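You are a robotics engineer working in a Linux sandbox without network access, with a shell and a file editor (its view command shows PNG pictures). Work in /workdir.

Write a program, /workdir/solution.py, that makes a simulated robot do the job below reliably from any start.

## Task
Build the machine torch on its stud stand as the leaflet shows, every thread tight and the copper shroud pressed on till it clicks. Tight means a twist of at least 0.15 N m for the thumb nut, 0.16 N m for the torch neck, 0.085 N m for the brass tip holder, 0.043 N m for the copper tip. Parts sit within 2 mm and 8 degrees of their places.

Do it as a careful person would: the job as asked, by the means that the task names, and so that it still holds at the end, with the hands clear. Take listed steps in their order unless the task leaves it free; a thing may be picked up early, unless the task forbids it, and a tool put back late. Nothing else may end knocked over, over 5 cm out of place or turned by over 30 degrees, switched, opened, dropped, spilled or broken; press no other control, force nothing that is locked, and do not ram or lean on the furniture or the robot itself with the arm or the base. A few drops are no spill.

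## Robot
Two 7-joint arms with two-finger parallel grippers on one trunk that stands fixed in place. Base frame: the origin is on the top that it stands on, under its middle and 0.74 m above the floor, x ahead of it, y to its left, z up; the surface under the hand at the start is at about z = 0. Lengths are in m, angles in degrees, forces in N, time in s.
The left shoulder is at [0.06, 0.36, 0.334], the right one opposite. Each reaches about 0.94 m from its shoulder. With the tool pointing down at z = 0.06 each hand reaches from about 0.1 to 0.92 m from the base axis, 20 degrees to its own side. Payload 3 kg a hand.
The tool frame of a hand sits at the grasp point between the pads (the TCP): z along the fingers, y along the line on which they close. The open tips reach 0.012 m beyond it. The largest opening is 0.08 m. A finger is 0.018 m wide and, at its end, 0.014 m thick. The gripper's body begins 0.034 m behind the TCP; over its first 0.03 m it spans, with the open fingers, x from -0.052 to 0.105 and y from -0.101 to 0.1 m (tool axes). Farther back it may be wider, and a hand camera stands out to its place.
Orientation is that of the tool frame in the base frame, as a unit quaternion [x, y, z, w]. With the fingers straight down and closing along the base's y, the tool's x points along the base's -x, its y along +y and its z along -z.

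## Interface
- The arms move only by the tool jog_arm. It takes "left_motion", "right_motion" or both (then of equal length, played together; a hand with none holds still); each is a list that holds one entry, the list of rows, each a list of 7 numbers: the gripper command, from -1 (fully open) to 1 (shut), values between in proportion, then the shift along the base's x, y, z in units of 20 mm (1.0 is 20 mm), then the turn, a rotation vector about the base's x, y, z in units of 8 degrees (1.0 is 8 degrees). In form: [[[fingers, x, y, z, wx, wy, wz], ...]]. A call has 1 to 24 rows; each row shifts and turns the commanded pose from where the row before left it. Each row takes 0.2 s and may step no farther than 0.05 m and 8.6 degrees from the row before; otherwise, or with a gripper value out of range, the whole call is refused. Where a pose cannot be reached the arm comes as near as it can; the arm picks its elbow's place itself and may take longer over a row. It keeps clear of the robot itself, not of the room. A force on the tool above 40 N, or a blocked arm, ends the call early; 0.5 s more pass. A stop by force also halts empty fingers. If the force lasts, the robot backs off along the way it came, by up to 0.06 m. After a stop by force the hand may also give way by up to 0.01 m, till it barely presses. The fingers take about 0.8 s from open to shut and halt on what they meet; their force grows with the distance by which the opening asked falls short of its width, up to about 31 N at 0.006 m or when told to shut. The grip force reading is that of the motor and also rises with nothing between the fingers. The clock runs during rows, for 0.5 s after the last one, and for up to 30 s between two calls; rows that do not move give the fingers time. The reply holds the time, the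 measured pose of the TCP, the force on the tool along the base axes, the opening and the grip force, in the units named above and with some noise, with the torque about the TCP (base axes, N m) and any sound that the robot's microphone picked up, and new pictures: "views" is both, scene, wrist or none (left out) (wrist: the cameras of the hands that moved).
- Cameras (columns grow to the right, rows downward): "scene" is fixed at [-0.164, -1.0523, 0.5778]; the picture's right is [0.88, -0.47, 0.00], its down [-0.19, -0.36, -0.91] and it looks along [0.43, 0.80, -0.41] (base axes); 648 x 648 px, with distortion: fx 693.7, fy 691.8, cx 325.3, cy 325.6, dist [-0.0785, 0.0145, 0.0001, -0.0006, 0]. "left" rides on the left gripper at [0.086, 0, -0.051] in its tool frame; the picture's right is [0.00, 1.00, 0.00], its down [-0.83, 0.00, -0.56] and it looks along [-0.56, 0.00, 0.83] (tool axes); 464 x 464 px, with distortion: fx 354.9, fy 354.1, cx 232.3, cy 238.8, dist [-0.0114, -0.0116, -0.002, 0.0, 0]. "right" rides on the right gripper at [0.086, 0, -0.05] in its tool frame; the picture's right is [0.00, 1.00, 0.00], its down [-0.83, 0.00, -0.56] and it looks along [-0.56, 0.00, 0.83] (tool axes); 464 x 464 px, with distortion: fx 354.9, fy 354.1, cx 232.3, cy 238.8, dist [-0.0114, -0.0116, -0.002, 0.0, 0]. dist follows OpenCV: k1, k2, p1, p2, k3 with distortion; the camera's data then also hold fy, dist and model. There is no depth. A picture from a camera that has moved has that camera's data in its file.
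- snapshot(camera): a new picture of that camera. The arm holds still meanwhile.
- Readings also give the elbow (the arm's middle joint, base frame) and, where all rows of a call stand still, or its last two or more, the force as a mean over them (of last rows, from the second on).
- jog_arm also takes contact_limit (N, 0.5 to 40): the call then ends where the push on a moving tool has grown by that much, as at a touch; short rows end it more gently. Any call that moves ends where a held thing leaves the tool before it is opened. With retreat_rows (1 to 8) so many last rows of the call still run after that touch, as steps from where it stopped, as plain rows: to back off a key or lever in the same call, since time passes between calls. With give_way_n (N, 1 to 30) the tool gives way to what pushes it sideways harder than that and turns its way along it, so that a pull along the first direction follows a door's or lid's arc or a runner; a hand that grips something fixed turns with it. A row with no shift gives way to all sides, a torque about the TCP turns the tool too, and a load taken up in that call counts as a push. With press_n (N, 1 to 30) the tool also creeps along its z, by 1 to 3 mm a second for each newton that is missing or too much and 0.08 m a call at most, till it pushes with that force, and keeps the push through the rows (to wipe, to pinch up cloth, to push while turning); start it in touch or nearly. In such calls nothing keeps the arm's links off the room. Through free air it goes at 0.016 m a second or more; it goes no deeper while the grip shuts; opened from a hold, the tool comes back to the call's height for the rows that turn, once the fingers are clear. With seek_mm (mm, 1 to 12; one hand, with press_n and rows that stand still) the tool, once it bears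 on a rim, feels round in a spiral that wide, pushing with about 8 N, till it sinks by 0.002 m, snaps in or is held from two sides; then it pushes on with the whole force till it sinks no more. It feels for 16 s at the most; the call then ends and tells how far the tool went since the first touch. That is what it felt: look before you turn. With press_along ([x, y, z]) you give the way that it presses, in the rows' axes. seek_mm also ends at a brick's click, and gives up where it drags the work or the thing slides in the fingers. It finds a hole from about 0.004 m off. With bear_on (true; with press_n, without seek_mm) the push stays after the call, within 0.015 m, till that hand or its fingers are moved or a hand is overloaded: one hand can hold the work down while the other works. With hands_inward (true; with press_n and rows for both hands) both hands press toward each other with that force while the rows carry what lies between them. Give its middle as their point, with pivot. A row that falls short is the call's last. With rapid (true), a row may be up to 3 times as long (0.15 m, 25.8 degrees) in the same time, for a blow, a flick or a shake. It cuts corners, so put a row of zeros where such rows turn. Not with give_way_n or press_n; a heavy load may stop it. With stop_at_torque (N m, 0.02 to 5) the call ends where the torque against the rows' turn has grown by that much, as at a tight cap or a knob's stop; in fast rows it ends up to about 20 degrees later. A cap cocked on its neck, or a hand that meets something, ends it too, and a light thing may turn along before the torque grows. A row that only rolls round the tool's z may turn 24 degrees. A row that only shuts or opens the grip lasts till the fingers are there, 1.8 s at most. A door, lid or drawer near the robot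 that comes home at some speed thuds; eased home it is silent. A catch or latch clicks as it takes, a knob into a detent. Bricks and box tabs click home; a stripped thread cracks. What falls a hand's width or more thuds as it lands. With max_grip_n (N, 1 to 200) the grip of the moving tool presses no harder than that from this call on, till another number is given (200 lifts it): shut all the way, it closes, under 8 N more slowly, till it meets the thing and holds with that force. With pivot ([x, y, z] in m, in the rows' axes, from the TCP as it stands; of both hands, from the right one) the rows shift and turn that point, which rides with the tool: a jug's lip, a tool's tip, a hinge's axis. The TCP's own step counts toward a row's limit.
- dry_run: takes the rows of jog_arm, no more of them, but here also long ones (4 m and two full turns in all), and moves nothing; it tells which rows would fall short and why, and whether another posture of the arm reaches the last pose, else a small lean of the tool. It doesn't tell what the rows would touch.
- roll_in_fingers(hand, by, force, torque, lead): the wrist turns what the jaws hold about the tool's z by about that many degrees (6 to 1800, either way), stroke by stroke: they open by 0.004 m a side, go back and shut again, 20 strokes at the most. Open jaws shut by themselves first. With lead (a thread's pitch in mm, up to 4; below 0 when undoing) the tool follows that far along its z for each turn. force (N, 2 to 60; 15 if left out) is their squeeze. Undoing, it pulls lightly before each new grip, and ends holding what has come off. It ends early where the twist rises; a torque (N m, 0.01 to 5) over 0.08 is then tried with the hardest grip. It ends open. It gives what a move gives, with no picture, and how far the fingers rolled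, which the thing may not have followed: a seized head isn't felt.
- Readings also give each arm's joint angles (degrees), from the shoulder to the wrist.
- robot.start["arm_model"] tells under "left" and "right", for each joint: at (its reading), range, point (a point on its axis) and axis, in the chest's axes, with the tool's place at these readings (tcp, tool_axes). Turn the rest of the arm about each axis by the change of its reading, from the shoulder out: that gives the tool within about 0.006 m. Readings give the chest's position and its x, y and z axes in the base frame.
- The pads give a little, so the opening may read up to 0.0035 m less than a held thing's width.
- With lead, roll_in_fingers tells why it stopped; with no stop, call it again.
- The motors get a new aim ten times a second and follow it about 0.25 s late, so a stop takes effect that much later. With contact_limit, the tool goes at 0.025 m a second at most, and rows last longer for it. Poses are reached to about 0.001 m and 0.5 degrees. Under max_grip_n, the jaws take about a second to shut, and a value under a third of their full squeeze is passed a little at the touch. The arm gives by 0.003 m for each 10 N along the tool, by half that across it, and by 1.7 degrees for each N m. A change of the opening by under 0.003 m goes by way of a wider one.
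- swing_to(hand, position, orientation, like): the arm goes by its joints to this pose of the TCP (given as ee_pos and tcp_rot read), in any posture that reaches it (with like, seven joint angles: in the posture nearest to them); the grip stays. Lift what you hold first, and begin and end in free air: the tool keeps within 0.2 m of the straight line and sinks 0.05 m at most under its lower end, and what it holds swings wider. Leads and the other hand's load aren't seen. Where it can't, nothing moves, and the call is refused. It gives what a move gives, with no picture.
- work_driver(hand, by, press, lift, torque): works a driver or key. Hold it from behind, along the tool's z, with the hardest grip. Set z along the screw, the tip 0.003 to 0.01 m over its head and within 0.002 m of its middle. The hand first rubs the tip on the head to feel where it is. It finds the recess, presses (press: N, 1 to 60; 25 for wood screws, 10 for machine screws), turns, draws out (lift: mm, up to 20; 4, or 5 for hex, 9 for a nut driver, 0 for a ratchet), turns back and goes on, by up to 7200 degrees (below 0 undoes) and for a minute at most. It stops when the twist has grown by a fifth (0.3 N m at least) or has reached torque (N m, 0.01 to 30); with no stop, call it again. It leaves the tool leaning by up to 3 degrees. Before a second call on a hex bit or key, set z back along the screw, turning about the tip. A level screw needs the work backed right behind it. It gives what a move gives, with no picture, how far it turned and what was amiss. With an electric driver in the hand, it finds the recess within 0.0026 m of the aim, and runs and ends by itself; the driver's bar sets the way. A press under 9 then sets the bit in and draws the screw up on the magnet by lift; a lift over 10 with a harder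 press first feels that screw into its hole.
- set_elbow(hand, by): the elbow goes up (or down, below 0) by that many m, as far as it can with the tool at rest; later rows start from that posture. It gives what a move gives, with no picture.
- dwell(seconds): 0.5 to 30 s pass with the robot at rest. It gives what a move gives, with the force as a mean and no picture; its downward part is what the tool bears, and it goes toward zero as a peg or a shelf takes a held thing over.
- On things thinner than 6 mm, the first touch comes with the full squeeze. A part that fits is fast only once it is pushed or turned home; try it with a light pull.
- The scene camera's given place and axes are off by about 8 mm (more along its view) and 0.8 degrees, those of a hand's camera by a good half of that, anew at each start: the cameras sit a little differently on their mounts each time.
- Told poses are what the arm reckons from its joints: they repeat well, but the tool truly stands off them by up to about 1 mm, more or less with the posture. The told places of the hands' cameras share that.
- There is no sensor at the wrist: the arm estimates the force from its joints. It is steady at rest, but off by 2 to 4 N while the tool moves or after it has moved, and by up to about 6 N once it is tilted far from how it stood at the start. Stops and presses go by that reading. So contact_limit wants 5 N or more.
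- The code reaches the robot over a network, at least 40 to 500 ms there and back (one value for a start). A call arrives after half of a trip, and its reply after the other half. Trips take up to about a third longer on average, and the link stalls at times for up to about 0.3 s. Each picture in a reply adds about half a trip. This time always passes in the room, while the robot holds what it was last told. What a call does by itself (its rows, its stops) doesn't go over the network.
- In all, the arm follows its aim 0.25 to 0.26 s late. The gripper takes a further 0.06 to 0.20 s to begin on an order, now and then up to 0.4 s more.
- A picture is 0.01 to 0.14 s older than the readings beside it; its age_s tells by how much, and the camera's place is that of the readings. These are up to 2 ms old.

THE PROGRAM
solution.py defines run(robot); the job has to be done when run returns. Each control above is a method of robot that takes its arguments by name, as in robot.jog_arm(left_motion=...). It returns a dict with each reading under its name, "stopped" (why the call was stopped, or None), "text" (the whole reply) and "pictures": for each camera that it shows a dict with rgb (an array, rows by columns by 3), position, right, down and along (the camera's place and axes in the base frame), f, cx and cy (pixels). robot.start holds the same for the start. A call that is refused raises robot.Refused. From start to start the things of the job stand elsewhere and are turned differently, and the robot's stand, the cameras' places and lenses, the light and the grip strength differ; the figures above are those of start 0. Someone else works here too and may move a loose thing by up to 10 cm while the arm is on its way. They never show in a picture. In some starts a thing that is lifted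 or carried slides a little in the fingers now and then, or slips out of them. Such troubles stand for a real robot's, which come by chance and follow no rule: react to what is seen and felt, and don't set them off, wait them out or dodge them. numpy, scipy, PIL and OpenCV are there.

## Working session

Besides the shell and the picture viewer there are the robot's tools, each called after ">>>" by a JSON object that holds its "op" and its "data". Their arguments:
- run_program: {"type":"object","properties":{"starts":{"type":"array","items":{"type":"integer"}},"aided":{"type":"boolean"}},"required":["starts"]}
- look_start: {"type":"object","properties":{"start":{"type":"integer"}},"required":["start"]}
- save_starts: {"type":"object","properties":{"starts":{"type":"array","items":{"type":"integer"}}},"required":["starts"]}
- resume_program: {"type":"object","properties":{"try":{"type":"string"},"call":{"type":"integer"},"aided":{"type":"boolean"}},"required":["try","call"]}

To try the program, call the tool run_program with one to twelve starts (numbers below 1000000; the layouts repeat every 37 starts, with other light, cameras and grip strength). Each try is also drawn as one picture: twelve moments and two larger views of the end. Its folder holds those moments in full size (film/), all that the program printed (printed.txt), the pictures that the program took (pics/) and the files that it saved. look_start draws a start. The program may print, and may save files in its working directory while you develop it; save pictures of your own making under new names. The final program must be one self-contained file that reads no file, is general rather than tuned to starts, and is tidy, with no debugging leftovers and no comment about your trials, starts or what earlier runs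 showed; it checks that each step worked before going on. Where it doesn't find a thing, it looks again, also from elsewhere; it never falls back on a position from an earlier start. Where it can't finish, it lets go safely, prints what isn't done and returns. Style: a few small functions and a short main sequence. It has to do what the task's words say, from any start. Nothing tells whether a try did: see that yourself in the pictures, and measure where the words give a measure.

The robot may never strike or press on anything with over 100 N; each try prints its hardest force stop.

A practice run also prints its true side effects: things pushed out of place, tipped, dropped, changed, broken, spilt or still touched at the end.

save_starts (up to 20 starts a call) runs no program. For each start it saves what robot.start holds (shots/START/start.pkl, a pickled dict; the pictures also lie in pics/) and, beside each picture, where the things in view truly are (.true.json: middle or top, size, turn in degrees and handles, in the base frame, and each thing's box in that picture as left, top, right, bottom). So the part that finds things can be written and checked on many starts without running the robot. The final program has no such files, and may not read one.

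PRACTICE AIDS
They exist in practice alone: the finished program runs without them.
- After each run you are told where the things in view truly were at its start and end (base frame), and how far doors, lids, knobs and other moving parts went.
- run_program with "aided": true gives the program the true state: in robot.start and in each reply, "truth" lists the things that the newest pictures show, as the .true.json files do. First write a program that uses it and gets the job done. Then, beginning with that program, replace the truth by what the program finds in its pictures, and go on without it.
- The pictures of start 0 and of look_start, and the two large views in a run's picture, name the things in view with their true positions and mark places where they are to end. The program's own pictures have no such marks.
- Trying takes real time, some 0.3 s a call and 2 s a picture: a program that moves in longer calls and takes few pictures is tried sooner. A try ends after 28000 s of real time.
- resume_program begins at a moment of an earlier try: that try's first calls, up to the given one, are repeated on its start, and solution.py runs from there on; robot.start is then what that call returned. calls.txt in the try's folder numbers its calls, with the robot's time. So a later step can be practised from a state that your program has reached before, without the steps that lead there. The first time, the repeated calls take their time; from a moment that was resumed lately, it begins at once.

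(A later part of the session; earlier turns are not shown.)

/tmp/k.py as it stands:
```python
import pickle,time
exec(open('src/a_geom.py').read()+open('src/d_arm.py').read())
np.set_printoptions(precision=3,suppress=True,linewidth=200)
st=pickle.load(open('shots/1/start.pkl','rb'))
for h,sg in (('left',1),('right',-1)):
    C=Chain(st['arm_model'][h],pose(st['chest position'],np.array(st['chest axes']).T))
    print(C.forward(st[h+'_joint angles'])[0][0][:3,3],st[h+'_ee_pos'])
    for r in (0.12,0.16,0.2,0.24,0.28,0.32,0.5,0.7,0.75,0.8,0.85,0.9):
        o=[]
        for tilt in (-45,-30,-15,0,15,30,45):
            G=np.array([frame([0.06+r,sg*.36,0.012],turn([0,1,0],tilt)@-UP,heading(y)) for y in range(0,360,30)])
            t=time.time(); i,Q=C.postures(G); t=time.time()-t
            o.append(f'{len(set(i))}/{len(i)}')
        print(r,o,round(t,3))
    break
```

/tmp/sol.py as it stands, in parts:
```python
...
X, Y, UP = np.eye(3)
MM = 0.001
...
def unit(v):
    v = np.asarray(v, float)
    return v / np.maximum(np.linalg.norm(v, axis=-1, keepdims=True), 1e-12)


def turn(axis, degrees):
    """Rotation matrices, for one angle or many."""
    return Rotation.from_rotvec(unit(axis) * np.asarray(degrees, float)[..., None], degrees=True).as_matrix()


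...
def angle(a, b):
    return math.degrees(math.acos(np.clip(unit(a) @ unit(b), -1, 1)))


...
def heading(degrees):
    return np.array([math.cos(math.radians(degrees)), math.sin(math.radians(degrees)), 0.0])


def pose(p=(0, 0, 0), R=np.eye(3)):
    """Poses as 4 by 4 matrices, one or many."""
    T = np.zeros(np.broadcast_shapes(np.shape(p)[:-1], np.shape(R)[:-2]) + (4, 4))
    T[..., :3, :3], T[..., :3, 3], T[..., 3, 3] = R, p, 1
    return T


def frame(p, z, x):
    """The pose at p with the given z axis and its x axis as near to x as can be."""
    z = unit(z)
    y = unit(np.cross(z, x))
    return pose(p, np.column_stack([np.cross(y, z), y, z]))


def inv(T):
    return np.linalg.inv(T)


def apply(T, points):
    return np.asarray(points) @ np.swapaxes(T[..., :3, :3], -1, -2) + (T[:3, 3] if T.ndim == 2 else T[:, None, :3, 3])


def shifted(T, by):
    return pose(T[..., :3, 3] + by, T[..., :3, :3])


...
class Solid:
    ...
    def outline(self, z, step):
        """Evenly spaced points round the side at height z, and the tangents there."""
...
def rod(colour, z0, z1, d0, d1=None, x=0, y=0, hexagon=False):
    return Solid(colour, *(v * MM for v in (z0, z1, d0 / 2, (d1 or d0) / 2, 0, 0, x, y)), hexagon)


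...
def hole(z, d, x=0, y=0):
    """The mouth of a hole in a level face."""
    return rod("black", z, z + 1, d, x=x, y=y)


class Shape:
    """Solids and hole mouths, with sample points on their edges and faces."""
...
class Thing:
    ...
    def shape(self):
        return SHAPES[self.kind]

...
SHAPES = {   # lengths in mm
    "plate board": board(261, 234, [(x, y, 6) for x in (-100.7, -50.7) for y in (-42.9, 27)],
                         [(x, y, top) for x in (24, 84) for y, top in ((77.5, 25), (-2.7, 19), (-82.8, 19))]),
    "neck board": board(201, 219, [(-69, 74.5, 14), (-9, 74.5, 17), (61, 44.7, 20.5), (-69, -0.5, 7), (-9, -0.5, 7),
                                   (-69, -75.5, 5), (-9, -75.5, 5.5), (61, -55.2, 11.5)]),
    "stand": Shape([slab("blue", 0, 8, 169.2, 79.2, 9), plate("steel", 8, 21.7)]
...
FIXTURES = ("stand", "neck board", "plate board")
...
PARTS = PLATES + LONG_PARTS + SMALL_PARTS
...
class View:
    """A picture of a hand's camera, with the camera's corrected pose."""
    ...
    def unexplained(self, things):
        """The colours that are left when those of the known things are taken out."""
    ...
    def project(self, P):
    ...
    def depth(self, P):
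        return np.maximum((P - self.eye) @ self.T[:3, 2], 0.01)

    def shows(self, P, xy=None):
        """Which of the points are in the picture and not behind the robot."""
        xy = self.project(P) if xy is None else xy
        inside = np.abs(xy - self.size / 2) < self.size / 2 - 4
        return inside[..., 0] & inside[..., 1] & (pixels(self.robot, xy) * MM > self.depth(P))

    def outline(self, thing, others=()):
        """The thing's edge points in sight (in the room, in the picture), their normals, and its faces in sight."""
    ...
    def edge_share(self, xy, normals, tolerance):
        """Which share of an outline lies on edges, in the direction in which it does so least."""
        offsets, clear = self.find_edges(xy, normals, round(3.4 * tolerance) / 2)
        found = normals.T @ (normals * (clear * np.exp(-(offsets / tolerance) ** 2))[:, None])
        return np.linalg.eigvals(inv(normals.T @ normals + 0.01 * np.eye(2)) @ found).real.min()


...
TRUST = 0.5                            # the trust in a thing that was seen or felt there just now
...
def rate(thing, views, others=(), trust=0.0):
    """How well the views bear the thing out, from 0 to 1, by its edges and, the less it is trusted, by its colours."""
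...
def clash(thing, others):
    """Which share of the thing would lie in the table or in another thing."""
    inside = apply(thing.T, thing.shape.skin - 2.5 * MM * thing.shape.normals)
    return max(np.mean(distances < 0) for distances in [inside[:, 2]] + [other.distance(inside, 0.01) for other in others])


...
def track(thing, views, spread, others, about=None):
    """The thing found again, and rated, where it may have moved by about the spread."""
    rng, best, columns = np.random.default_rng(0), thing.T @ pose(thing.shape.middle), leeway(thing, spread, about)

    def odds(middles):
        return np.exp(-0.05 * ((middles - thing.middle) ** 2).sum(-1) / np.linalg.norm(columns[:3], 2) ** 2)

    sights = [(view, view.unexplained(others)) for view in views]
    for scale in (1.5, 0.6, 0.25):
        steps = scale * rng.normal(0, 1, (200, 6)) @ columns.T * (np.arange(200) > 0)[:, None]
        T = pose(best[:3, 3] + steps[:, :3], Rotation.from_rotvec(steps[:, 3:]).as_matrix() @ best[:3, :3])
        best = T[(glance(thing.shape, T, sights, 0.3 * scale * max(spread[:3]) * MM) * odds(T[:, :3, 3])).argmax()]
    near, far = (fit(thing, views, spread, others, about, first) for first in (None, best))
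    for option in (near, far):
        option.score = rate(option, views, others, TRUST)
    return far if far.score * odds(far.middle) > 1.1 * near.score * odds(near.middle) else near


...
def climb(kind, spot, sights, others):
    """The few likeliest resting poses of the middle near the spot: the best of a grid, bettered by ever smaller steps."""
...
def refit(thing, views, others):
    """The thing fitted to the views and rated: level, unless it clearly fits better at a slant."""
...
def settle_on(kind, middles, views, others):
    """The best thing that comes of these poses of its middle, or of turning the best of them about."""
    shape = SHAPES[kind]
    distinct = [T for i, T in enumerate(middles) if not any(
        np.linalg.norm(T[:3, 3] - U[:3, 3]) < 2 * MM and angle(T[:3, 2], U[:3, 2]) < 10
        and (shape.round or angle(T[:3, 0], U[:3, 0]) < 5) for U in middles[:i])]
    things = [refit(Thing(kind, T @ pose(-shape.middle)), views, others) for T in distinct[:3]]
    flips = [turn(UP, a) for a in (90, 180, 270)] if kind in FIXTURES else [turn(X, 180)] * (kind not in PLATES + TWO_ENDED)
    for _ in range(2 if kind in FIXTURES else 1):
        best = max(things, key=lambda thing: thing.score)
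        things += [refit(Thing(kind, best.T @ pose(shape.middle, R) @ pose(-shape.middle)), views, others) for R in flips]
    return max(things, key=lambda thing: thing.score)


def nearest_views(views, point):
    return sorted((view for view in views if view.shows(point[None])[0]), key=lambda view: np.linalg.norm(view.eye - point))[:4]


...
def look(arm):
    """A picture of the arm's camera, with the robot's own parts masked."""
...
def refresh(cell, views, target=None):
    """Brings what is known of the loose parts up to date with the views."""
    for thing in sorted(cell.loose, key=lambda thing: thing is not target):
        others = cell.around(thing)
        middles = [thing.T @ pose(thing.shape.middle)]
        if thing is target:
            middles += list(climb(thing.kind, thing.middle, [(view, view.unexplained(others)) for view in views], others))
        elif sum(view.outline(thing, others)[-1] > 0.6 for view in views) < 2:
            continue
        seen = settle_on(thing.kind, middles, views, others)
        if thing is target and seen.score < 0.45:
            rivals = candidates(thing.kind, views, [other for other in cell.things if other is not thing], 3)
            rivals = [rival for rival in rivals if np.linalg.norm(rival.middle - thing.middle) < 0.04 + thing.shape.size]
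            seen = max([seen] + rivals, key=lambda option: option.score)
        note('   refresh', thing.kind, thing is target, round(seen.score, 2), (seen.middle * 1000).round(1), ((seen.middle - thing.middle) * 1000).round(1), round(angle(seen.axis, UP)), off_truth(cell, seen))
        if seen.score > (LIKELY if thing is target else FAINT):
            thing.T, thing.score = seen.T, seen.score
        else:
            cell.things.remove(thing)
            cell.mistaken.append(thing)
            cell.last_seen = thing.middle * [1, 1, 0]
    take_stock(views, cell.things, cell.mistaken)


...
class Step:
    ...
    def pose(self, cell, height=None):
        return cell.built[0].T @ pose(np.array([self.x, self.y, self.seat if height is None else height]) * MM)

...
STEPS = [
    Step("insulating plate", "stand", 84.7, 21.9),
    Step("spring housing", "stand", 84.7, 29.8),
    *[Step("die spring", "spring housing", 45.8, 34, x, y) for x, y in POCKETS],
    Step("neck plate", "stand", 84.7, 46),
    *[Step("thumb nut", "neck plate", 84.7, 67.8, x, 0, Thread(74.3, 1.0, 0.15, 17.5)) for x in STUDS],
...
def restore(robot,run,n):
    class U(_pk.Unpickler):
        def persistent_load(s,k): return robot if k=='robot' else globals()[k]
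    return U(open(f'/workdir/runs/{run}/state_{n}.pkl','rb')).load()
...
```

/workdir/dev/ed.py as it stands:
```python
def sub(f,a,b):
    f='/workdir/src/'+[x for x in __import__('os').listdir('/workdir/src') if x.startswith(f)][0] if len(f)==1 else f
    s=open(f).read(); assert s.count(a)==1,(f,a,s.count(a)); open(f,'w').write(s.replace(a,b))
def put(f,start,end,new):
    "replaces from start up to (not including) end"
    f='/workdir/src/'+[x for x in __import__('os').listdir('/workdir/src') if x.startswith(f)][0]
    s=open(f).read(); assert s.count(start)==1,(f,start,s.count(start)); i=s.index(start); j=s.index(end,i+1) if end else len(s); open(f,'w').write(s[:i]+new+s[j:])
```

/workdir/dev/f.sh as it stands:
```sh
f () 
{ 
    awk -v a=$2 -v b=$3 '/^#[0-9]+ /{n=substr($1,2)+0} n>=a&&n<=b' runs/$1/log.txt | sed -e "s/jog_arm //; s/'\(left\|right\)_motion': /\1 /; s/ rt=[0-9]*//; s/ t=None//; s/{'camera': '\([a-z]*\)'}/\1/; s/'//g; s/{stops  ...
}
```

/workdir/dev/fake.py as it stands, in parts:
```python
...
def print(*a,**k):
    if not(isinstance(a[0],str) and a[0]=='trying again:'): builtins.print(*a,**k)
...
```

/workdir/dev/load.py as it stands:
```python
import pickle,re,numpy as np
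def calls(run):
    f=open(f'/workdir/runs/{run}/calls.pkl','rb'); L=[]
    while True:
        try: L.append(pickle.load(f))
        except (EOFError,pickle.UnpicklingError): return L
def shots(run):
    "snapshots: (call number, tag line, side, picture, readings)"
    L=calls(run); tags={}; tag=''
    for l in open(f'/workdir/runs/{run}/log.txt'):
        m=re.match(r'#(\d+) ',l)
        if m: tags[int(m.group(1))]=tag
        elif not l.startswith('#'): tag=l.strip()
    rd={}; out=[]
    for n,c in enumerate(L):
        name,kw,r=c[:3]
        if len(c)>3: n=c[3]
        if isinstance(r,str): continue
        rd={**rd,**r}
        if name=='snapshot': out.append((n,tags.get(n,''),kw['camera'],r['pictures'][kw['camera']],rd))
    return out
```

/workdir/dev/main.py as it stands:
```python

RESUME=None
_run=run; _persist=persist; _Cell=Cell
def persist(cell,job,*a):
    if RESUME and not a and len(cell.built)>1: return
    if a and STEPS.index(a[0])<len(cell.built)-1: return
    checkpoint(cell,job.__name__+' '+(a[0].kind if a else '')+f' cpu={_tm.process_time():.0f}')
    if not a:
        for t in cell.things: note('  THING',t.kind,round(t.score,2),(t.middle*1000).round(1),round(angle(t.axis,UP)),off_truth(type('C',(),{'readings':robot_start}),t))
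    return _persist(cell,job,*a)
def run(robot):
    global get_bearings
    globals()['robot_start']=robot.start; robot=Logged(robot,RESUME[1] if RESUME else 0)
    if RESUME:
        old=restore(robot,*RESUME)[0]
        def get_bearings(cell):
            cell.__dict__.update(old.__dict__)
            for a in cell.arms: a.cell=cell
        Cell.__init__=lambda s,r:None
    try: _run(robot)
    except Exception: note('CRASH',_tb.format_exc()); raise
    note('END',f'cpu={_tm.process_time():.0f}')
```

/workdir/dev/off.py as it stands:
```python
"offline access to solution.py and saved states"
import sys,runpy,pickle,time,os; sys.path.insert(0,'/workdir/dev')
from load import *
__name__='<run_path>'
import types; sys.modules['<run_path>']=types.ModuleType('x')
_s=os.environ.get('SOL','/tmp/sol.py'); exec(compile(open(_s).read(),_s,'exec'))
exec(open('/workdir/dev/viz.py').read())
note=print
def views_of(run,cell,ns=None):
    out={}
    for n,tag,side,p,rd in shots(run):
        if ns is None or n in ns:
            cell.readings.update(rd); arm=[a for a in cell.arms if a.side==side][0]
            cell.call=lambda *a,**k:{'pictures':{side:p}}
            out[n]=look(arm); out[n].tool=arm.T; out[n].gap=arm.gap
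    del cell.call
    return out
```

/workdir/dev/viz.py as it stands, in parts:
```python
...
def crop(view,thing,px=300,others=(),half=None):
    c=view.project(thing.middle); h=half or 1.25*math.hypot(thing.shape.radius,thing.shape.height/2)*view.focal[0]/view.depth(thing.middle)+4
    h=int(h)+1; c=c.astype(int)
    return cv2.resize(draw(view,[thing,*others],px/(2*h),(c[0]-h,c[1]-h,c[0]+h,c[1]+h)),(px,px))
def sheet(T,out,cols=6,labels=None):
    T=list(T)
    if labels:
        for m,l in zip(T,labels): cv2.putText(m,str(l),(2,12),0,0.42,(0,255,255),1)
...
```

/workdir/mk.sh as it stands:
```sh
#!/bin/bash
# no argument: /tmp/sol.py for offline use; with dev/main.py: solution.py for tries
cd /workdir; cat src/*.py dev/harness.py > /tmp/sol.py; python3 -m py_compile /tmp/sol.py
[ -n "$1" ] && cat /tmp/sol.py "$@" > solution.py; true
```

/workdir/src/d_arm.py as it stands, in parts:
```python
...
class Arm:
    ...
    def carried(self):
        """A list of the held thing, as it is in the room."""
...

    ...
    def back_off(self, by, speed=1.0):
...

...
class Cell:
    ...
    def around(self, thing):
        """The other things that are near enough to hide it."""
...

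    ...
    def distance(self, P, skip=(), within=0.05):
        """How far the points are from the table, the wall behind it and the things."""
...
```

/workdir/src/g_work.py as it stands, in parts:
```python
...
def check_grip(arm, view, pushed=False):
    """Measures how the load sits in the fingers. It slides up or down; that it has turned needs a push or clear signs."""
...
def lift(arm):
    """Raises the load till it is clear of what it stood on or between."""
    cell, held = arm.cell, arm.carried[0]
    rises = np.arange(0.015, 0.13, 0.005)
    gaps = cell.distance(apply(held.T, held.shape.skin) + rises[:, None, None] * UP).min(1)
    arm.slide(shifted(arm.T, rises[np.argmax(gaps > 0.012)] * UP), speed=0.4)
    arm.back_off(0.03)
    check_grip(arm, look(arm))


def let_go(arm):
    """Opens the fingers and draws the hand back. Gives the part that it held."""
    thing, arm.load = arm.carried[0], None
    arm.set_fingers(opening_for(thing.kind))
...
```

```bash
cd /workdir; cat > dev/nutset.py <<'E'
import sys,os,glob
exec(open('/workdir/dev/off.py').read())
out=[]
for run in sorted(os.path.basename(r) for r in glob.glob('/workdir/runs/02[7-9]_*')+glob.glob('/workdir/runs/03*')):
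    st=sorted(int(f.split('_')[-1][:-4]) for f in glob.glob(f'/workdir/runs/{run}/state_*.pkl'))
    if not st: continue
    try: cell,_=restore(None,run,st[0])
    except Exception as e: print(run,e); continue
    fixed=[t for t in cell.things if t.kind in FIXTURES]
    S=shots(run); seen=set()
    for n,tag,side,p,rd in S:
        if n<st[0]: continue
        for t in rd.get('truth',[]):
            if t['name']!='thumb nut': continue
            c=np.array(t['centre']); d=np.linalg.norm(c-p['position'])
            tilt=t['tilt']
            if d>0.2 or min(abs(tilt-a) for a in (0,90,180))>3: continue
            if cell.built[0].distance(c[None],0.1)[0]<0.004 and c[2]>0.06: continue
            cell.readings.update(rd); arm=[a for a in cell.arms if a.side==side][0]
            held=np.linalg.norm(arm.T[:3,3]-c)<0.02 and arm.gap<0.024
            cell.call=lambda *a,**k:{'pictures':{side:p}}
            v=look(arm)
            if not v.shows(c[None])[0] or np.abs(v.project(c)-232).max()>170: continue
            axis=UP if tilt<4 else -UP if tilt>170 else heading(t['yaw']-90)
            T=frame(c,axis,[0.3,0.5,0.1])@pose(-SHAPES['thumb nut'].middle)
            others=[Thing(k['name'],pose(np.array(k['centre'])-SHAPES[k['name']].middle,turn(UP,k['yaw']))) for k in rd['truth'] if k['name'] in PARTS and k is not t and k['tilt']<5 and np.linalg.norm(np.array(k['centre'])-c)<0.1]
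            if v.outline(Thing('thumb nut',T),others)[-1]<0.5: continue
            out.append(dict(run=run,n=n,held=held,tilt=tilt,T=T,p=p,mount=arm.mount,white=arm.white,robot=v.robot,tool=arm.T,others=[(o.kind,o.T) for o in others],d=d))
    del cell.call
rng=np.random.default_rng(0)
keep=[o for o in out if o['tilt']>4 or o['held'] or rng.random()<0.25]
print(len(out),len(keep),sum(o['held'] for o in keep),sum(o['tilt']>4 for o in keep))
pickle.dump(keep,open('/tmp/nutset.pkl','wb'))
E
python3 dev/nutset.py; cat /tmp/fk.out /tmp/f1 /tmp/f2 | cut -c1-600
```

```text
10 ok 94s calls 731 swings 349 ASIDE-tip ASIDE-tip neck:12.5/p-100/t10 HO the hand finds no way behind the copper tip ASIDE-tip ASIDE-tip neck:6.1/p30/t30 RAKE copper tip left [69. 35.  1. 98. 63. 52. 92.] [ 33. -56.   0.] 25 47 tip:6.6/p40/t40 ASIDE-diffuser diffuser:2.9/p-170/t10 housing:3.6/p-10/t10 ring:2.1/p180/t0 shroud:4.3/p-20/t20Traceback (most recent call last):
  File "/workdir/dev/nutset.py", line 29, in <module>
    del cell.call
        ^^^^^^^^^
AttributeError: 'Cell' object has no attribute 'call'
```

```bash
cd /workdir; sed -i "s/^    del cell.call//" dev/nutset.py; python3 dev/nutset.py; cat > dev/nuttest.py <<'E'
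import sys,os,glob
exec(open('/workdir/dev/off.py').read())
D=pickle.load(open('/tmp/nutset.pkl','rb'))
def mk(o):
    arm=type('A',(),dict(mount=o['mount'],white=o['white'],carried=[]))
    v=View(o['p'],arm); v.robot=o['robot']; return v
def nut(step):
    S=Shape([rod("white", 0, 4.8, 13.7), rod("white", 4.8, 14.1, 21.9)], [hole(0, 6.3), hole(14.1, 6.3)])
    return S
FLIP=pose([0,0,9.45*MM],turn(X,180))@pose([0,0,-9.45*MM])
def hole_share(t,v,others):
    P,xy,n=v.outline(t,others)[:3]
    L=apply(inv(t.T),P); k=np.hypot(L[:,0],L[:,1])<4*MM
    if k.sum()<6: return -1
    return v.edge_share(xy[k],n[k],1.2*max(1,0.5*MM*v.focal[0]/v.depth(t.middle)))
res=[]
for o in D:
    v=mk(o); others=[Thing(*k) for k in o['others']]; t=Thing('thumb nut',o['T'])
    a=track(t,[v],(1,1,1,1,1,0.01),others); b=track(Thing('thumb nut',a.T@FLIP),[v],(0.5,0.5,0.5,1,1,0.01),others)
    r=(o['run'][4:],o['n'],o['held'],o['tilt'],round(o['d'],2),round(angle(v.eye-t.middle,t.axis)),round(a.score,2),round(b.score,2),round(hole_share(a,v,others),2),round(hole_share(b,v,others),2))
    res.append(r)
    if o['tilt']>4 or a.score<1.25*b.score: print(*r)
for name,f in (('held',lambda r:r[2]),('upright',lambda r:not r[2] and r[3]<4),('odd',lambda r:not r[2] and r[3]>4)):
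    R=np.array([r[6:] for r in res if f(r)]); print(name,len(R),'ratio pct',np.percentile(R[:,0]/R[:,1],[0,5,25,50]).round(2),'score',np.percentile(R[:,0],[0,5,50]).round(2),'hole',np.percentile((R[:,2]-R[:,3])[R[:,2:].min(1)>=0],[0,5,25,50]).round(2))
E
python3 dev/nuttest.py
```

```text
331 167 79 44
start45 388 False 90 0.17 75 0.46 0.3 0.04 0.05
start45 420 False 90 0.19 47 0.52 0.38 0.28 0.02
start45 483 False 90 0.2 127 0.49 0.48 0.5 0.08
start45 626 False 90 0.16 57 0.61 0.35 0.2 0.09
start45 629 False 90 0.16 104 0.56 0.41 0.61 0.12
start45 635 False 90 0.16 104 0.46 0.36 0.37 0.04
start45 638 False 90 0.16 134 0.53 0.51 0.49 0.11
start45 640 False 90 0.13 147 0.41 0.38 0.46 0.09
start45 664 False 90 0.16 73 0.4 0.27 0.2 0.02
start45 666 False 90 0.16 61 0.3 0.18 0.79 0.03
start45 682 False 90 0.16 110 0.4 0.31 0.39 0.11
start45 685 False 90 0.16 143 0.48 0.35 0.45 0.04
start45 687 False 90 0.12 156 0.57 0.37 0.68 0.04
start45 715 False 90 0.16 126 0.48 0.34 0.53 0.11
start45 717 False 90 0.16 91 0.57 0.43 0.0 0.41
start45 722 False 90 0.16 85 0.44 0.29 0.02 0.0
start45 725 False 90 0.16 56 0.55 0.36 0.44 0.08
start45 727 False 90 0.13 43 0.5 0.24 0.28 0.0
start45 757 False 90 0.16 119 0.4 0.31 0.58 0.21
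start45 759 False 90 0.16 74 0.51 0.42 0.08 0.18
start45 764 False 90 0.16 85 0.46 0.29 0.48 0.03
start45 767 False 90 0.15 58 0.39 0.28 0.32 0.1
start45 769 False 90 0.12 47 0.6 0.41 0.35 0.02
start45 775 True 90 0.1 36 0.44 0.23 0.94 0.07
start70 474 False 180 0.16 144 0.48 0.37 0.73 0.05
start70 476 False 180 0.16 144 0.49 0.41 0.77 0.08
start70 481 False 180 0.16 146 0.46 0.38 0.74 0.02
start70 484 False 180 0.16 146 0.44 0.35 0.64 0.02
start70 486 False 180 0.12 134 0.55 0.46 0.56 0.11
start70 492 True 179 0.1 121 0.56 0.45 0.6 0.1
start71 339 False 90 0.16 55 0.31 0.21 0.03 0.0
start82 98 False 90 0.16 57 0.56 0.32 0.11 0.07
start82 102 False 90 0.16 107 0.6 0.5 0.31 0.11
start82 109 False 90 0.16 73 0.57 0.44 0.03 0.08
start82 112 False 90 0.16 43 0.66 0.42 0.4 0.02
start82 114 False 90 0.12 31 0.61 0.44 0.34 0.05
start82 618 False 90 0.16 119 0.39 0.31 0.63 0.01
start82 620 False 90 0.16 107 0.42 0.34 0.5 0.11
start82 625 False 90 0.15 95 0.46 0.31 0.39 0.04
start82 628 False 90 0.15 122 0.33 0.25 0.56 0.06
start82 630 False 90 0.12 135 0.38 0.39 0.33 0.01
start82 636 True 90 0.1 147 0.4 0.28 0.33 0.05
start82 646 True 179 0.1 147 0.48 0.37 0.42 0.02
start82 649 True 179 0.1 147 0.39 0.33 0.58 0.02
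held 79 ratio pct [1.18 1.51 1.82 2.08] score [0.24 0.33 0.48] hole [-0.07  0.01  0.16  0.45]
upright 49 ratio pct [1.34 1.38 1.55 1.69] score [0.31 0.38 0.52] hole [-0.22  0.04  0.55  0.69]
odd 39 ratio pct [0.97 1.04 1.25 1.37] score [0.3  0.33 0.48] hole [-0.41 -0.05  0.21  0.36]
```

```bash
cd /workdir; cat > /tmp/t.py <<'E'
import sys,os; os.environ['NEW']='1'; sys.argv=['x','029_start82']
exec(open('/workdir/dev/off.py').read())
RUN='029_start82'
cell,_=restore(None,RUN,610)
V=views_of(RUN,cell,[618,620]); views=list(V.values())
nut=[t for t in cell.loose if t.kind=='thumb nut'][0]
others=cell.around(nut)
def show(t,s=''): print(s,round(t.score,2),(t.middle*1000).round(1),t.axis.round(2),'trusted',round(rate(t,views,others,TRUST),2),[round(rate(t,[v],others,1),2) for v in views])
show(nut)
M=[nut.T@pose(nut.shape.middle)]+list(climb(nut.kind,nut.middle,[(v,v.unexplained(others)) for v in views],others))
for T in M:
    t=Thing(nut.kind,T@pose(-nut.shape.middle)); show(t,'start'); show(refit(t,views,others),'  refit'); show(track(t,views,(1,1,1,2,2,5),others),'  track')
print([t for t in cell.readings['truth'] if 'nut' in t['name']])
E
python3 /tmp/t.py
```

```text
 0.26 [ 425.8 -153.2   11.7] [-0.48  0.88  0.02] trusted 0.11 [np.float64(0.12), np.float64(0.1)]
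start 0.0 [ 425.8 -153.2   11.7] [-0.48  0.88  0.02] trusted 0.11 [np.float64(0.12), np.float64(0.1)]
  refit 0.27 [ 426.8 -153.    12. ] [-0.5   0.86  0.07] trusted 0.3 [np.float64(0.26), np.float64(0.34)]
  track 0.28 [ 426.8 -153.    11.9] [-0.51  0.86  0.05] trusted 0.28 [np.float64(0.24), np.float64(0.32)]
start 0.0 [ 427.6 -152.8   10.8] [-0.5   0.87  0.  ] trusted 0.29 [np.float64(0.17), np.float64(0.42)]
  refit 0.3 [ 427.5 -152.7   10.6] [-0.5   0.87  0.  ] trusted 0.31 [np.float64(0.17), np.float64(0.44)]
  track 0.31 [ 427.5 -152.6   10.5] [-0.5   0.86  0.01] trusted 0.31 [np.float64(0.18), np.float64(0.45)]
start 0.0 [ 425.  -148.9   10.8] [ 0.47 -0.88  0.  ] trusted 0.27 [np.float64(0.2), np.float64(0.34)]
  refit 0.27 [ 425.3 -148.9   10.6] [ 0.48 -0.88  0.01] trusted 0.31 [np.float64(0.22), np.float64(0.4)]
  track 0.29 [ 425.3 -148.8   10.6] [ 0.48 -0.88  0.01] trusted 0.29 [np.float64(0.22), np.float64(0.35)]
start 0.0 [ 425.5 -148.7   10.8] [ 0.46 -0.89  0.  ] trusted 0.3 [np.float64(0.24), np.float64(0.36)]
  refit 0.29 [ 425.3 -148.7   10.6] [ 0.48 -0.88  0.  ] trusted 0.29 [np.float64(0.23), np.float64(0.36)]
  track 0.3 [ 425.3 -148.7   10.4] [ 0.48 -0.88  0.01] trusted 0.3 [np.float64(0.24), np.float64(0.36)]
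start 0.0 [ 426.5 -152.4   10.8] [-0.56  0.83  0.  ] trusted 0.21 [np.float64(0.22), np.float64(0.19)]
  refit 0.26 [ 426.7 -152.8   11.7] [-0.54  0.84  0.06] trusted 0.29 [np.float64(0.22), np.float64(0.36)]
  track 0.3 [ 426.7 -152.8   11.7] [-0.55  0.84  0.04] trusted 0.3 [np.float64(0.24), np.float64(0.35)]
[{'name': 'thumb nut', 'centre': [0.29, -0.128, 0.075], 'size': [0.022, 0.022, 0.015], 'yaw': 70.0, 'tilt': 0, 'foot_top_z': [0.068, 0.083]}, {'name': 'thumb nut', 'centre': [0.426, -0.153, 0.011], 'size': [0.022, 0.022, 0.015], 'yaw': -150.0, 'tilt': 90, 'foot_top_z': [-0.002, 0.024]}]
```

```bash
cd /workdir; cat /tmp/f1 /tmp/f2 | cut -c1-700; for k in 2 3; do sed "s/^FLIP=/SHAPES['thumb nut']=Shape(SHAPES['thumb nut'].solids,SHAPES['thumb nut'].holes*$k)\nFLIP=/" dev/nuttest.py > /tmp/t$k.py; python3 /tmp/t$k.py | tail -n 14; done
```

```text
0 ok 103s calls 739 swings 359 ASIDE-nut ASIDE-nut neck:5.2/p20/t20 RAKE thumb nut left [65. 71.  1. 42. 49. 93. 55.] [27. 59.  0.] 35 55 nut:5.0/p-20/t16 ASIDE-plate plate:2.5/p-20/t16 ASIDE-spring spring:1.6/p180/t0 spring:10.1/p-100/t10 HO nut:3.5/p-10/t10 ring:5.0/p180/t0 holder:4.0/p-10/t10 tip:5.5/p-10/t10
10 ok 94s calls 731 swings 349 ASIDE-tip ASIDE-tip neck:12.5/p-100/t10 HO the hand finds no way behind the copper tip ASIDE-tip ASIDE-tip neck:6.1/p30/t30 RAKE copper tip left [69. 35.  1. 98. 63. 52. 92.] [ 33. -56.   0.] 25 47 tip:6.6/p40/t40 ASIDE-diffuser diffuser:2.9/p-170/t10 housing:3.6/p-10/t10 ring:2.1/p180/t0 shroud:4.3/p-20/t20
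start82 109 False 90 0.16 73 0.5 0.4 0.02 0.09
start82 112 False 90 0.16 43 0.63 0.39 0.45 0.02
start82 114 False 90 0.12 31 0.56 0.4 0.36 0.05
start82 618 False 90 0.16 119 0.43 0.28 0.68 0.0
start82 620 False 90 0.16 107 0.44 0.31 0.52 0.11
start82 625 False 90 0.15 95 0.49 0.29 0.51 0.04
start82 628 False 90 0.15 122 0.35 0.23 0.6 0.06
start82 630 False 90 0.12 135 0.4 0.34 0.44 0.01
start82 636 True 90 0.1 147 0.35 0.22 0.36 0.02
start82 646 True 179 0.1 147 0.49 0.32 0.49 0.02
start82 649 True 179 0.1 147 0.39 0.29 0.72 0.02
held 79 ratio pct [1.34 1.61 2.15 2.44] score [0.29 0.34 0.52] hole [0.   0.12 0.44 0.66]
upright 49 ratio pct [1.3  1.52 1.7  2.  ] score [0.39 0.43 0.56] hole [0.01 0.05 0.69 0.83]
odd 39 ratio pct [1.16 1.19 1.38 1.49] score [0.26 0.35 0.49] hole [-0.07  0.02  0.31  0.43]
start82 109 False 90 0.16 73 0.48 0.39 0.02 0.13
start82 112 False 90 0.16 43 0.63 0.36 0.56 0.02
start82 114 False 90 0.12 31 0.54 0.36 0.37 0.06
start82 618 False 90 0.16 119 0.46 0.25 0.71 0.0
start82 620 False 90 0.16 107 0.46 0.29 0.52 0.11
start82 625 False 90 0.15 95 0.51 0.41 0.57 0.38
start82 628 False 90 0.15 122 0.4 0.21 0.73 0.06
start82 630 False 90 0.12 135 0.42 0.31 0.54 0.01
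start82 636 True 90 0.1 147 0.33 0.22 0.38 0.02
start82 646 True 179 0.1 147 0.52 0.32 0.62 0.06
start82 649 True 179 0.1 147 0.43 0.25 0.83 0.08
held 79 ratio pct [1.39 1.72 2.37 2.78] score [0.32 0.41 0.55] hole [-0.01  0.35  0.6   0.73]
upright 49 ratio pct [1.27 1.48 1.8  2.3 ] score [0.43 0.45 0.6 ] hole [0.02 0.04 0.79 0.9 ]
odd 39 ratio pct [1.23 1.25 1.42 1.56] score [0.23 0.39 0.5 ] hole [-0.11  0.01  0.26  0.46]
```

```bash
cd /workdir; cat > /tmp/e.py <<'E'
exec(open('/workdir/dev/ed.py').read())
sub('c','''def nearest_views(views, point):''','''def right_way_round(thing, views, others, doubt=1.0):
    """The thing, or a thumb nut turned end for end about its knurl if that fits better, above all by its hole."""
    def support(option, view):
        seen = track(option, [view], (1, 1, 1, 1, 1, 0.01), others)
        P, xy, normals = view.outline(seen, others)[:3]
        mouth = np.linalg.norm(apply(inv(seen.T), P)[:, :2], axis=1) < 4 * MM
        return seen.score + (0.3 * view.edge_share(xy[mouth], normals[mouth], 1.6) if mouth.sum() > 5 else 0)

    if thing.kind != "thumb nut":
        return thing
    knurl = thing.shape.solids[1]
    reverse = replace(thing, T=thing.T @ pose((knurl.z0 + knurl.z1) * UP, turn(X, 180)))
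    note('   ends', [round(sum(support(option, view) for view in views), 2) for option in (thing, reverse)])
    return reverse if sum(support(reverse, view) - doubt * support(thing, view) for view in views) > 0 else thing


def nearest_views(views, point):''')
sub('e','''            seen = max([seen] + rivals, key=lambda option: option.score)
''','''            seen = max([seen] + rivals, key=lambda option: option.score)
        if thing is target:
            seen = right_way_round(seen, views, others)
''')
sub('g','''    arm.back_off(0.03)
    check_grip(arm, look(arm))


def let_go''','''    arm.back_off(0.03)
    view = look(arm)
    arm.load.T = inv(arm.T) @ right_way_round(arm.carried[0], [view], cell.around(arm.carried[0]), doubt=1.2).T
    check_grip(arm, view)


def let_go''')
E
python3 /tmp/e.py; ./mk.sh; cat > dev/nuttest2.py <<'E'
import sys,os,glob
exec(open('/workdir/dev/off.py').read())
D=pickle.load(open('/tmp/nutset.pkl','rb'))
def mk(o):
    arm=type('A',(),dict(mount=o['mount'],white=o['white'],carried=[]))
    v=View(o['p'],arm); v.robot=o['robot']; return v
FLIP=pose([0,0,9.45*MM],turn(X,180))@pose([0,0,-9.45*MM])
res=[]
def note(*a): res.append((o['held'],o['tilt'],a[1][0]/a[1][1],o['run'],o['n']))
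rng=np.random.default_rng(0)
for o in D:
    v=mk(o); others=[Thing(*k) for k in o['others']]; t=Thing('thumb nut',o['T'])
    t=track(t,[v],(1,1,1,1,1,0.01),others); t.T=shifted(t.T,rng.normal(0,0.6,3)*MM+(o['held']*2.5*MM*-UP))
    right_way_round(t,[v],others)
for name,f in (('held',lambda r:r[0]),('upright',lambda r:not r[0] and r[1]<4),('odd',lambda r:not r[0] and r[1]>4)):
    R=sorted((round(float(r[2]),2),*r[3:]) for r in res if f(r)); print(name,len(R),R[:6],R[len(R)//2])
E
python3 dev/nuttest2.py; . dev/f.sh; f 029_start82 650 668 150 | grep -a "snapshot\|place\|MISH"
```

```text
held 79 [(0.33, '029_start82', 484), (0.5, '028_start44', 765), (0.69, '029_start37', 491), (0.97, '029_start82', 649), (1.09, '028_start45', 785), (1.1, '028_start40', 443)] (2.0, '028_start51', 420)
upright 49 [(0.74, '029_start37', 194), (1.25, '028_start53', 625), (1.25, '029_start76', 472), (1.75, '028_start51', 402), (1.77, '028_start43', 553), (1.83, '029_start76', 642)] (2.4, '029_start37', 1034)
odd 39 [(0.71, '028_start45', 717), (1.17, '028_start45', 759), (1.26, '029_start82', 630), (1.27, '028_start45', 682), (1.29, '028_start45', 638), (1.32, '029_start82', 102)] (1.68, '028_start71', 339)
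#656 snapshot right   
   in place 0.14 [ 0.6 -0.2  6.4] 0.7 <0 0 5 t1/180>
#660 snapshot right   
#662 snapshot right   
   in place 0.19 [ 1.1 -0.5  7.8] 2.1 <1 -0 6 t2/180>
MISHAP the thumb nut is not in its place
#664 snapshot right   
#666 snapshot right   
```

```bash
cd /workdir; cat > /tmp/e.py <<'E'
exec(open('/workdir/dev/ed.py').read())
sub('g','''    arm.load.T = inv(arm.T) @ right_way_round(arm.carried[0], [view], cell.around(arm.carried[0]), doubt=1.2).T
    check_grip(arm, view)
''','''    check_grip(arm, view)
    arm.load.T = inv(arm.T) @ right_way_round(arm.carried[0], [view], cell.around(arm.carried[0]), doubt=1.3).T
''')
E
python3 /tmp/e.py; ./mk.sh; sed -i 's/2.5\*MM\*-UP/0.5*MM*-UP/' dev/nuttest2.py; python3 dev/nuttest2.py; cat > /tmp/t.py <<'E'
import sys,os; os.environ['NEW']='1'; sys.argv=['x','029_start82']
exec(open('/workdir/dev/off.py').read())
RUN='029_start82'
cell,_=restore(None,RUN,610)
V=views_of(RUN,cell,[660,662]); views=list(V.values())
nut=[t for t in cell.loose if t.kind=='thumb nut'][0]
step=STEPS[8]; nut.T=step.pose(cell,74.3)
others=cell.around(nut)
def show(t,s=''): print(s,round(t.score,2),(t.middle*1000).round(1),t.axis.round(2),'clash',round(clash(t,others),2),[round(rate(t,[v],others,1),2) for v in views],[round(rate(t,[v],others,0),2) for v in views])
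seen = track(nut, views, (1.4, 1.4, 3, 2, 2, 1), others); show(seen)
r=right_way_round(seen,views,others); show(r); r=track(r,views,(1,1,1,1,1,1),others); show(r); show(refit(r,views,others))
M=[seen.T@pose(nut.shape.middle)]+list(climb(nut.kind,nut.middle,[(v,v.unexplained(others)) for v in views],others))
s=settle_on(nut.kind,M,views,others); show(s,'settled'); show(right_way_round(s,views,others))
print([t for t in cell.readings['truth'] if 'nut' in t['name']])
sheet([crop(v,r,450,half=60) for v in views],'/tmp/a.png')
E
python3 /tmp/t.py
```

```text
held 79 [(1.3, '029_start82', 636), (1.34, '028_start51', 557), (1.35, '029_start82', 646), (1.39, '028_start39', 549), (1.4, '028_start42', 486), (1.43, '029_start76', 507)] (2.21, '027_start24', 509)
upright 49 [(0.74, '029_start37', 194), (1.25, '028_start53', 625), (1.25, '029_start76', 472), (1.75, '028_start51', 402), (1.77, '028_start43', 553), (1.83, '029_start76', 642)] (2.4, '029_start37', 1034)
odd 39 [(0.71, '028_start45', 717), (1.17, '028_start45', 759), (1.26, '029_start82', 630), (1.27, '028_start45', 682), (1.29, '028_start45', 638), (1.32, '029_start82', 102)] (1.68, '028_start71', 339)
 0.2 [290.4 -32.1  82.4] [-0.05 -0.    1.  ] clash 0.0 [np.float64(0.2), np.float64(0.23)] [np.float64(0.11), np.float64(0.17)]
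   ends [np.float64(0.46), np.float64(0.31)]
 0.2 [290.4 -32.1  82.4] [-0.05 -0.    1.  ] clash 0.0 [np.float64(0.2), np.float64(0.23)] [np.float64(0.11), np.float64(0.17)]
 0.19 [290.5 -32.1  82.5] [-0.06 -0.    1.  ] clash 0.0 [np.float64(0.2), np.float64(0.22)] [np.float64(0.11), np.float64(0.16)]
 0.14 [290.6 -32.3  82.6] [-0. -0.  1.] clash 0.0 [np.float64(0.19), np.float64(0.23)] [np.float64(0.1), np.float64(0.17)]
settled 0.14 [290.6 -32.3  82.5] [-0. -0.  1.] clash 0.0 [np.float64(0.19), np.float64(0.23)] [np.float64(0.1), np.float64(0.17)]
   ends [np.float64(0.48), np.float64(0.33)]
 0.14 [290.6 -32.3  82.5] [-0. -0.  1.] clash 0.0 [np.float64(0.19), np.float64(0.23)] [np.float64(0.1), np.float64(0.17)]
[{'name': 'thumb nut', 'centre': [0.29, -0.128, 0.075], 'size': [0.022, 0.022, 0.015], 'yaw': 70.0, 'tilt': 0, 'foot_top_z': [0.068, 0.083]}, {'name': 'thumb nut', 'centre': [0.29, -0.032, 0.076], 'size': [0.022, 0.022, 0.015], 'yaw': -155.0, 'tilt': 180, 'foot_top_z': [0.068, 0.083]}]
```

View /tmp/a.png

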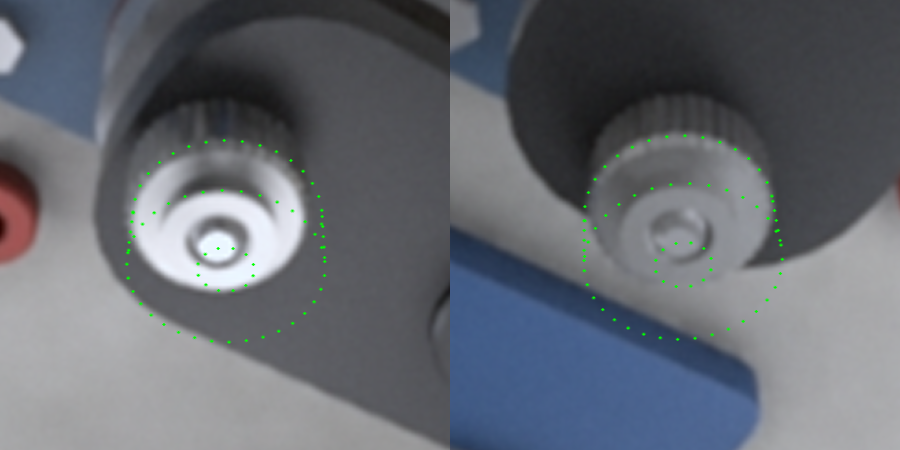

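```bash
cd /workdir; cat > /tmp/e.py <<'E'
exec(open('/workdir/dev/ed.py').read())
sub('c','''        return seen.score + (0.3 * view.edge_share(xy[mouth], normals[mouth], 1.6) if mouth.sum() > 5 else 0)
''','''        facing = min(0.3, abs(unit(view.eye - seen.middle) @ seen.axis))
        return seen.score + (facing * view.edge_share(xy[mouth], normals[mouth], 1.6) if mouth.sum() > 5 else 0)
''')
sub('h','''    sights = [(view, view.unexplained(others)) for view in views]
    seen = settle_on(part.kind, [seen.T @ pose(part.shape.middle), *climb(part.kind, part.middle, sights, others)], views, others)
''','''    sights = [(view, view.unexplained(others)) for view in views]
    middles = [seen.T @ pose(part.shape.middle), step.pose(cell) @ pose(part.shape.middle, turn(X, 180))]
    seen = settle_on(part.kind, middles + list(climb(part.kind, part.middle, sights, others)), views, others)
''')
sub('c','for T in distinct[:3]]','for T in distinct[:4]]')
E
python3 /tmp/e.py; ./mk.sh; python3 dev/nuttest2.py; sed -i 's/^M=\[seen.T@pose(nut.shape.middle)\]/M=[seen.T@pose(nut.shape.middle),step.pose(cell) @ pose(nut.shape.middle, turn(X, 180))]/' /tmp/t.py; python3 /tmp/t.py | tail -n 4; cat /tmp/f1 /tmp/f2 | cut -c1-700
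```

```text
held 79 [(1.3, '029_start82', 636), (1.34, '028_start51', 557), (1.35, '029_start82', 646), (1.39, '028_start39', 549), (1.4, '028_start42', 486), (1.43, '029_start76', 507)] (2.21, '027_start24', 509)
upright 49 [(0.74, '029_start37', 194), (1.25, '028_start53', 625), (1.25, '029_start76', 472), (1.75, '028_start51', 402), (1.77, '028_start43', 553), (1.83, '029_start76', 642)] (2.4, '029_start37', 1034)
odd 39 [(1.02, '028_start45', 717), (1.17, '028_start45', 759), (1.26, '029_start82', 630), (1.27, '028_start45', 682), (1.29, '028_start45', 638), (1.3, '029_start82', 102)] (1.65, '029_start82', 114)
settled 0.22 [290.1 -31.5  77. ] [-0.01  0.03 -1.  ] clash 0.0 [np.float64(0.36), np.float64(0.5)] [np.float64(0.17), np.float64(0.33)]
   ends [np.float64(1.09), np.float64(0.83)]
 0.22 [290.1 -31.5  77. ] [-0.01  0.03 -1.  ] clash 0.0 [np.float64(0.36), np.float64(0.5)] [np.float64(0.17), np.float64(0.33)]
[{'name': 'thumb nut', 'centre': [0.29, -0.128, 0.075], 'size': [0.022, 0.022, 0.015], 'yaw': 70.0, 'tilt': 0, 'foot_top_z': [0.068, 0.083]}, {'name': 'thumb nut', 'centre': [0.29, -0.032, 0.076], 'size': [0.022, 0.022, 0.015], 'yaw': -155.0, 'tilt': 180, 'foot_top_z': [0.068, 0.083]}]
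0 ok 103s calls 739 swings 359 ASIDE-nut ASIDE-nut neck:5.2/p20/t20 RAKE thumb nut left [65. 71.  1. 42. 49. 93. 55.] [27. 59.  0.] 35 55 nut:5.0/p-20/t16 ASIDE-plate plate:2.5/p-20/t16 ASIDE-spring spring:1.6/p180/t0 spring:10.1/p-100/t10 HO nut:3.5/p-10/t10 ring:5.0/p180/t0 holder:4.0/p-10/t10 tip:5.5/p-10/t10
1 ok 87s calls 648 swings 308 ASIDE-spring ASIDE-spring neck:4.0/p20/t20 RAKE die spring right [ 45.  48.  37.  96. -19.  34. -94.] [17. 47.  0.] 35 19 spring:6.2/p170/t10 SHORT left [-70.   5.  44. 169. -37.  -2.  10.] slide back_off plate:10.3/p10/t10 spring:5.0/p170/t10 spring:5.9/p170/t10 ring:2.0/p180/t0 diffuser:5.6/p80/t13 tip:4.4/p-90/t0 shroud:3.5/p-20/t20
4 ok 94s calls 664 swings 310 ASIDE-nut ASIDE-nut neck:3.4/p30/t30 RAKE thumb nut right [-14.   4.  -0. 156.   7.  78.  34.] [11. 64.  0.] 35 58 nut:3.9/p-20/t14 spring:11.4/p80/t10 HO nut:5.0/p-10/t16 ring:1.9/p180/t0
10 ok 94s calls 731 swings 349 ASIDE-tip ASIDE-tip neck:12.5/p-100/t10 HO the hand finds no way behind the copper tip ASIDE-tip ASIDE-tip neck:6.1/p30/t30 RAKE copper tip left [69. 35.  1. 98. 63. 52. 92.] [ 33. -56.   0.] 25 47 tip:6.6/p40/t40 ASIDE-diffuser diffuser:2.9/p-170/t10 housing:3.6/p-10/t10 ring:2.1/p180/t0 shroud:4.3/p-20/t20
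25 ok 107s calls 684 swings 330 ASIDE-nut ASIDE-nut neck:3.7/p30/t30 RAKE thumb nut left [ 76.  -6.  -0. 163.  10.  33. -87.] [ 42. -50.   0.] 35 12 nut:2.8/p-10/t6 spring:10.7/p-20/t25 spring:3.1/p180/t5 nut:5.3/p-10/t10 ring:2.1/p180/t0 holder:6.8/p-30/t30 ASIDE-shroud shroud:1.3/p-10/t10 diffuser:4.7/p-10/t10
```

```bash
cd /workdir; sleep 100; cat /tmp/f1 /tmp/f2 | cut -c1-500 | grep -a "^11\|^27\|^13"; ./mk.sh dev/main.py; rm -rf src_old5; cp -r src src_old5; df -h /workdir | tail -1; du -sh runs
```

```text
11 ok 119s calls 667 swings 308 ASIDE-holder holder:3.7/p-10/t10 ASIDE-tip ASIDE-tip RAKE shove copper tip left [-60.   0.   0.] [-0.   -0.98 -0.21] tip:3.3/p-90/t0 ASIDE-housing spring:3.9/p-170/t10 nut:3.5/p10/t10 neck:6.2/p-10/t10 ring:2.9/p180/t0 diffuser:3.7/p-20/t20 tip:5.0/p80/t10
27 ok 168s calls 761 swings 355 ASIDE-plate ASIDE-plate plate:3.0/p20/t8 ASIDE-spring ASIDE-spring ASIDE-neck neck:4.7/p10/t10 RAKE die spring right [ 39.  37.  39. 116.   1.  23. -67.] [ -0. -50.   0.] 35 25 spring:2.7/p170/t10 ASIDE-diffuser diffuser:0.6/p180/t0 spring:7.3/p-30/t30 spring:3.3/p-10/t10 ring:2.0/p180/t0 tip:2.8/p10/t10
13 ok 105s calls 582 swings 244 ASIDE-tip ASIDE-tip tip:2.9/p-80/t10 tip:1.2/p-90/t0 neck:6.0/p-20/t20 ring:2.4/p180/t0 holder:2.1/p-10/t10 diffuser:2.3/p10/t10 tip:4.4/p80/t10
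/dev/vda        252G  7.2G   75G   9% /
5.3G	runs
```

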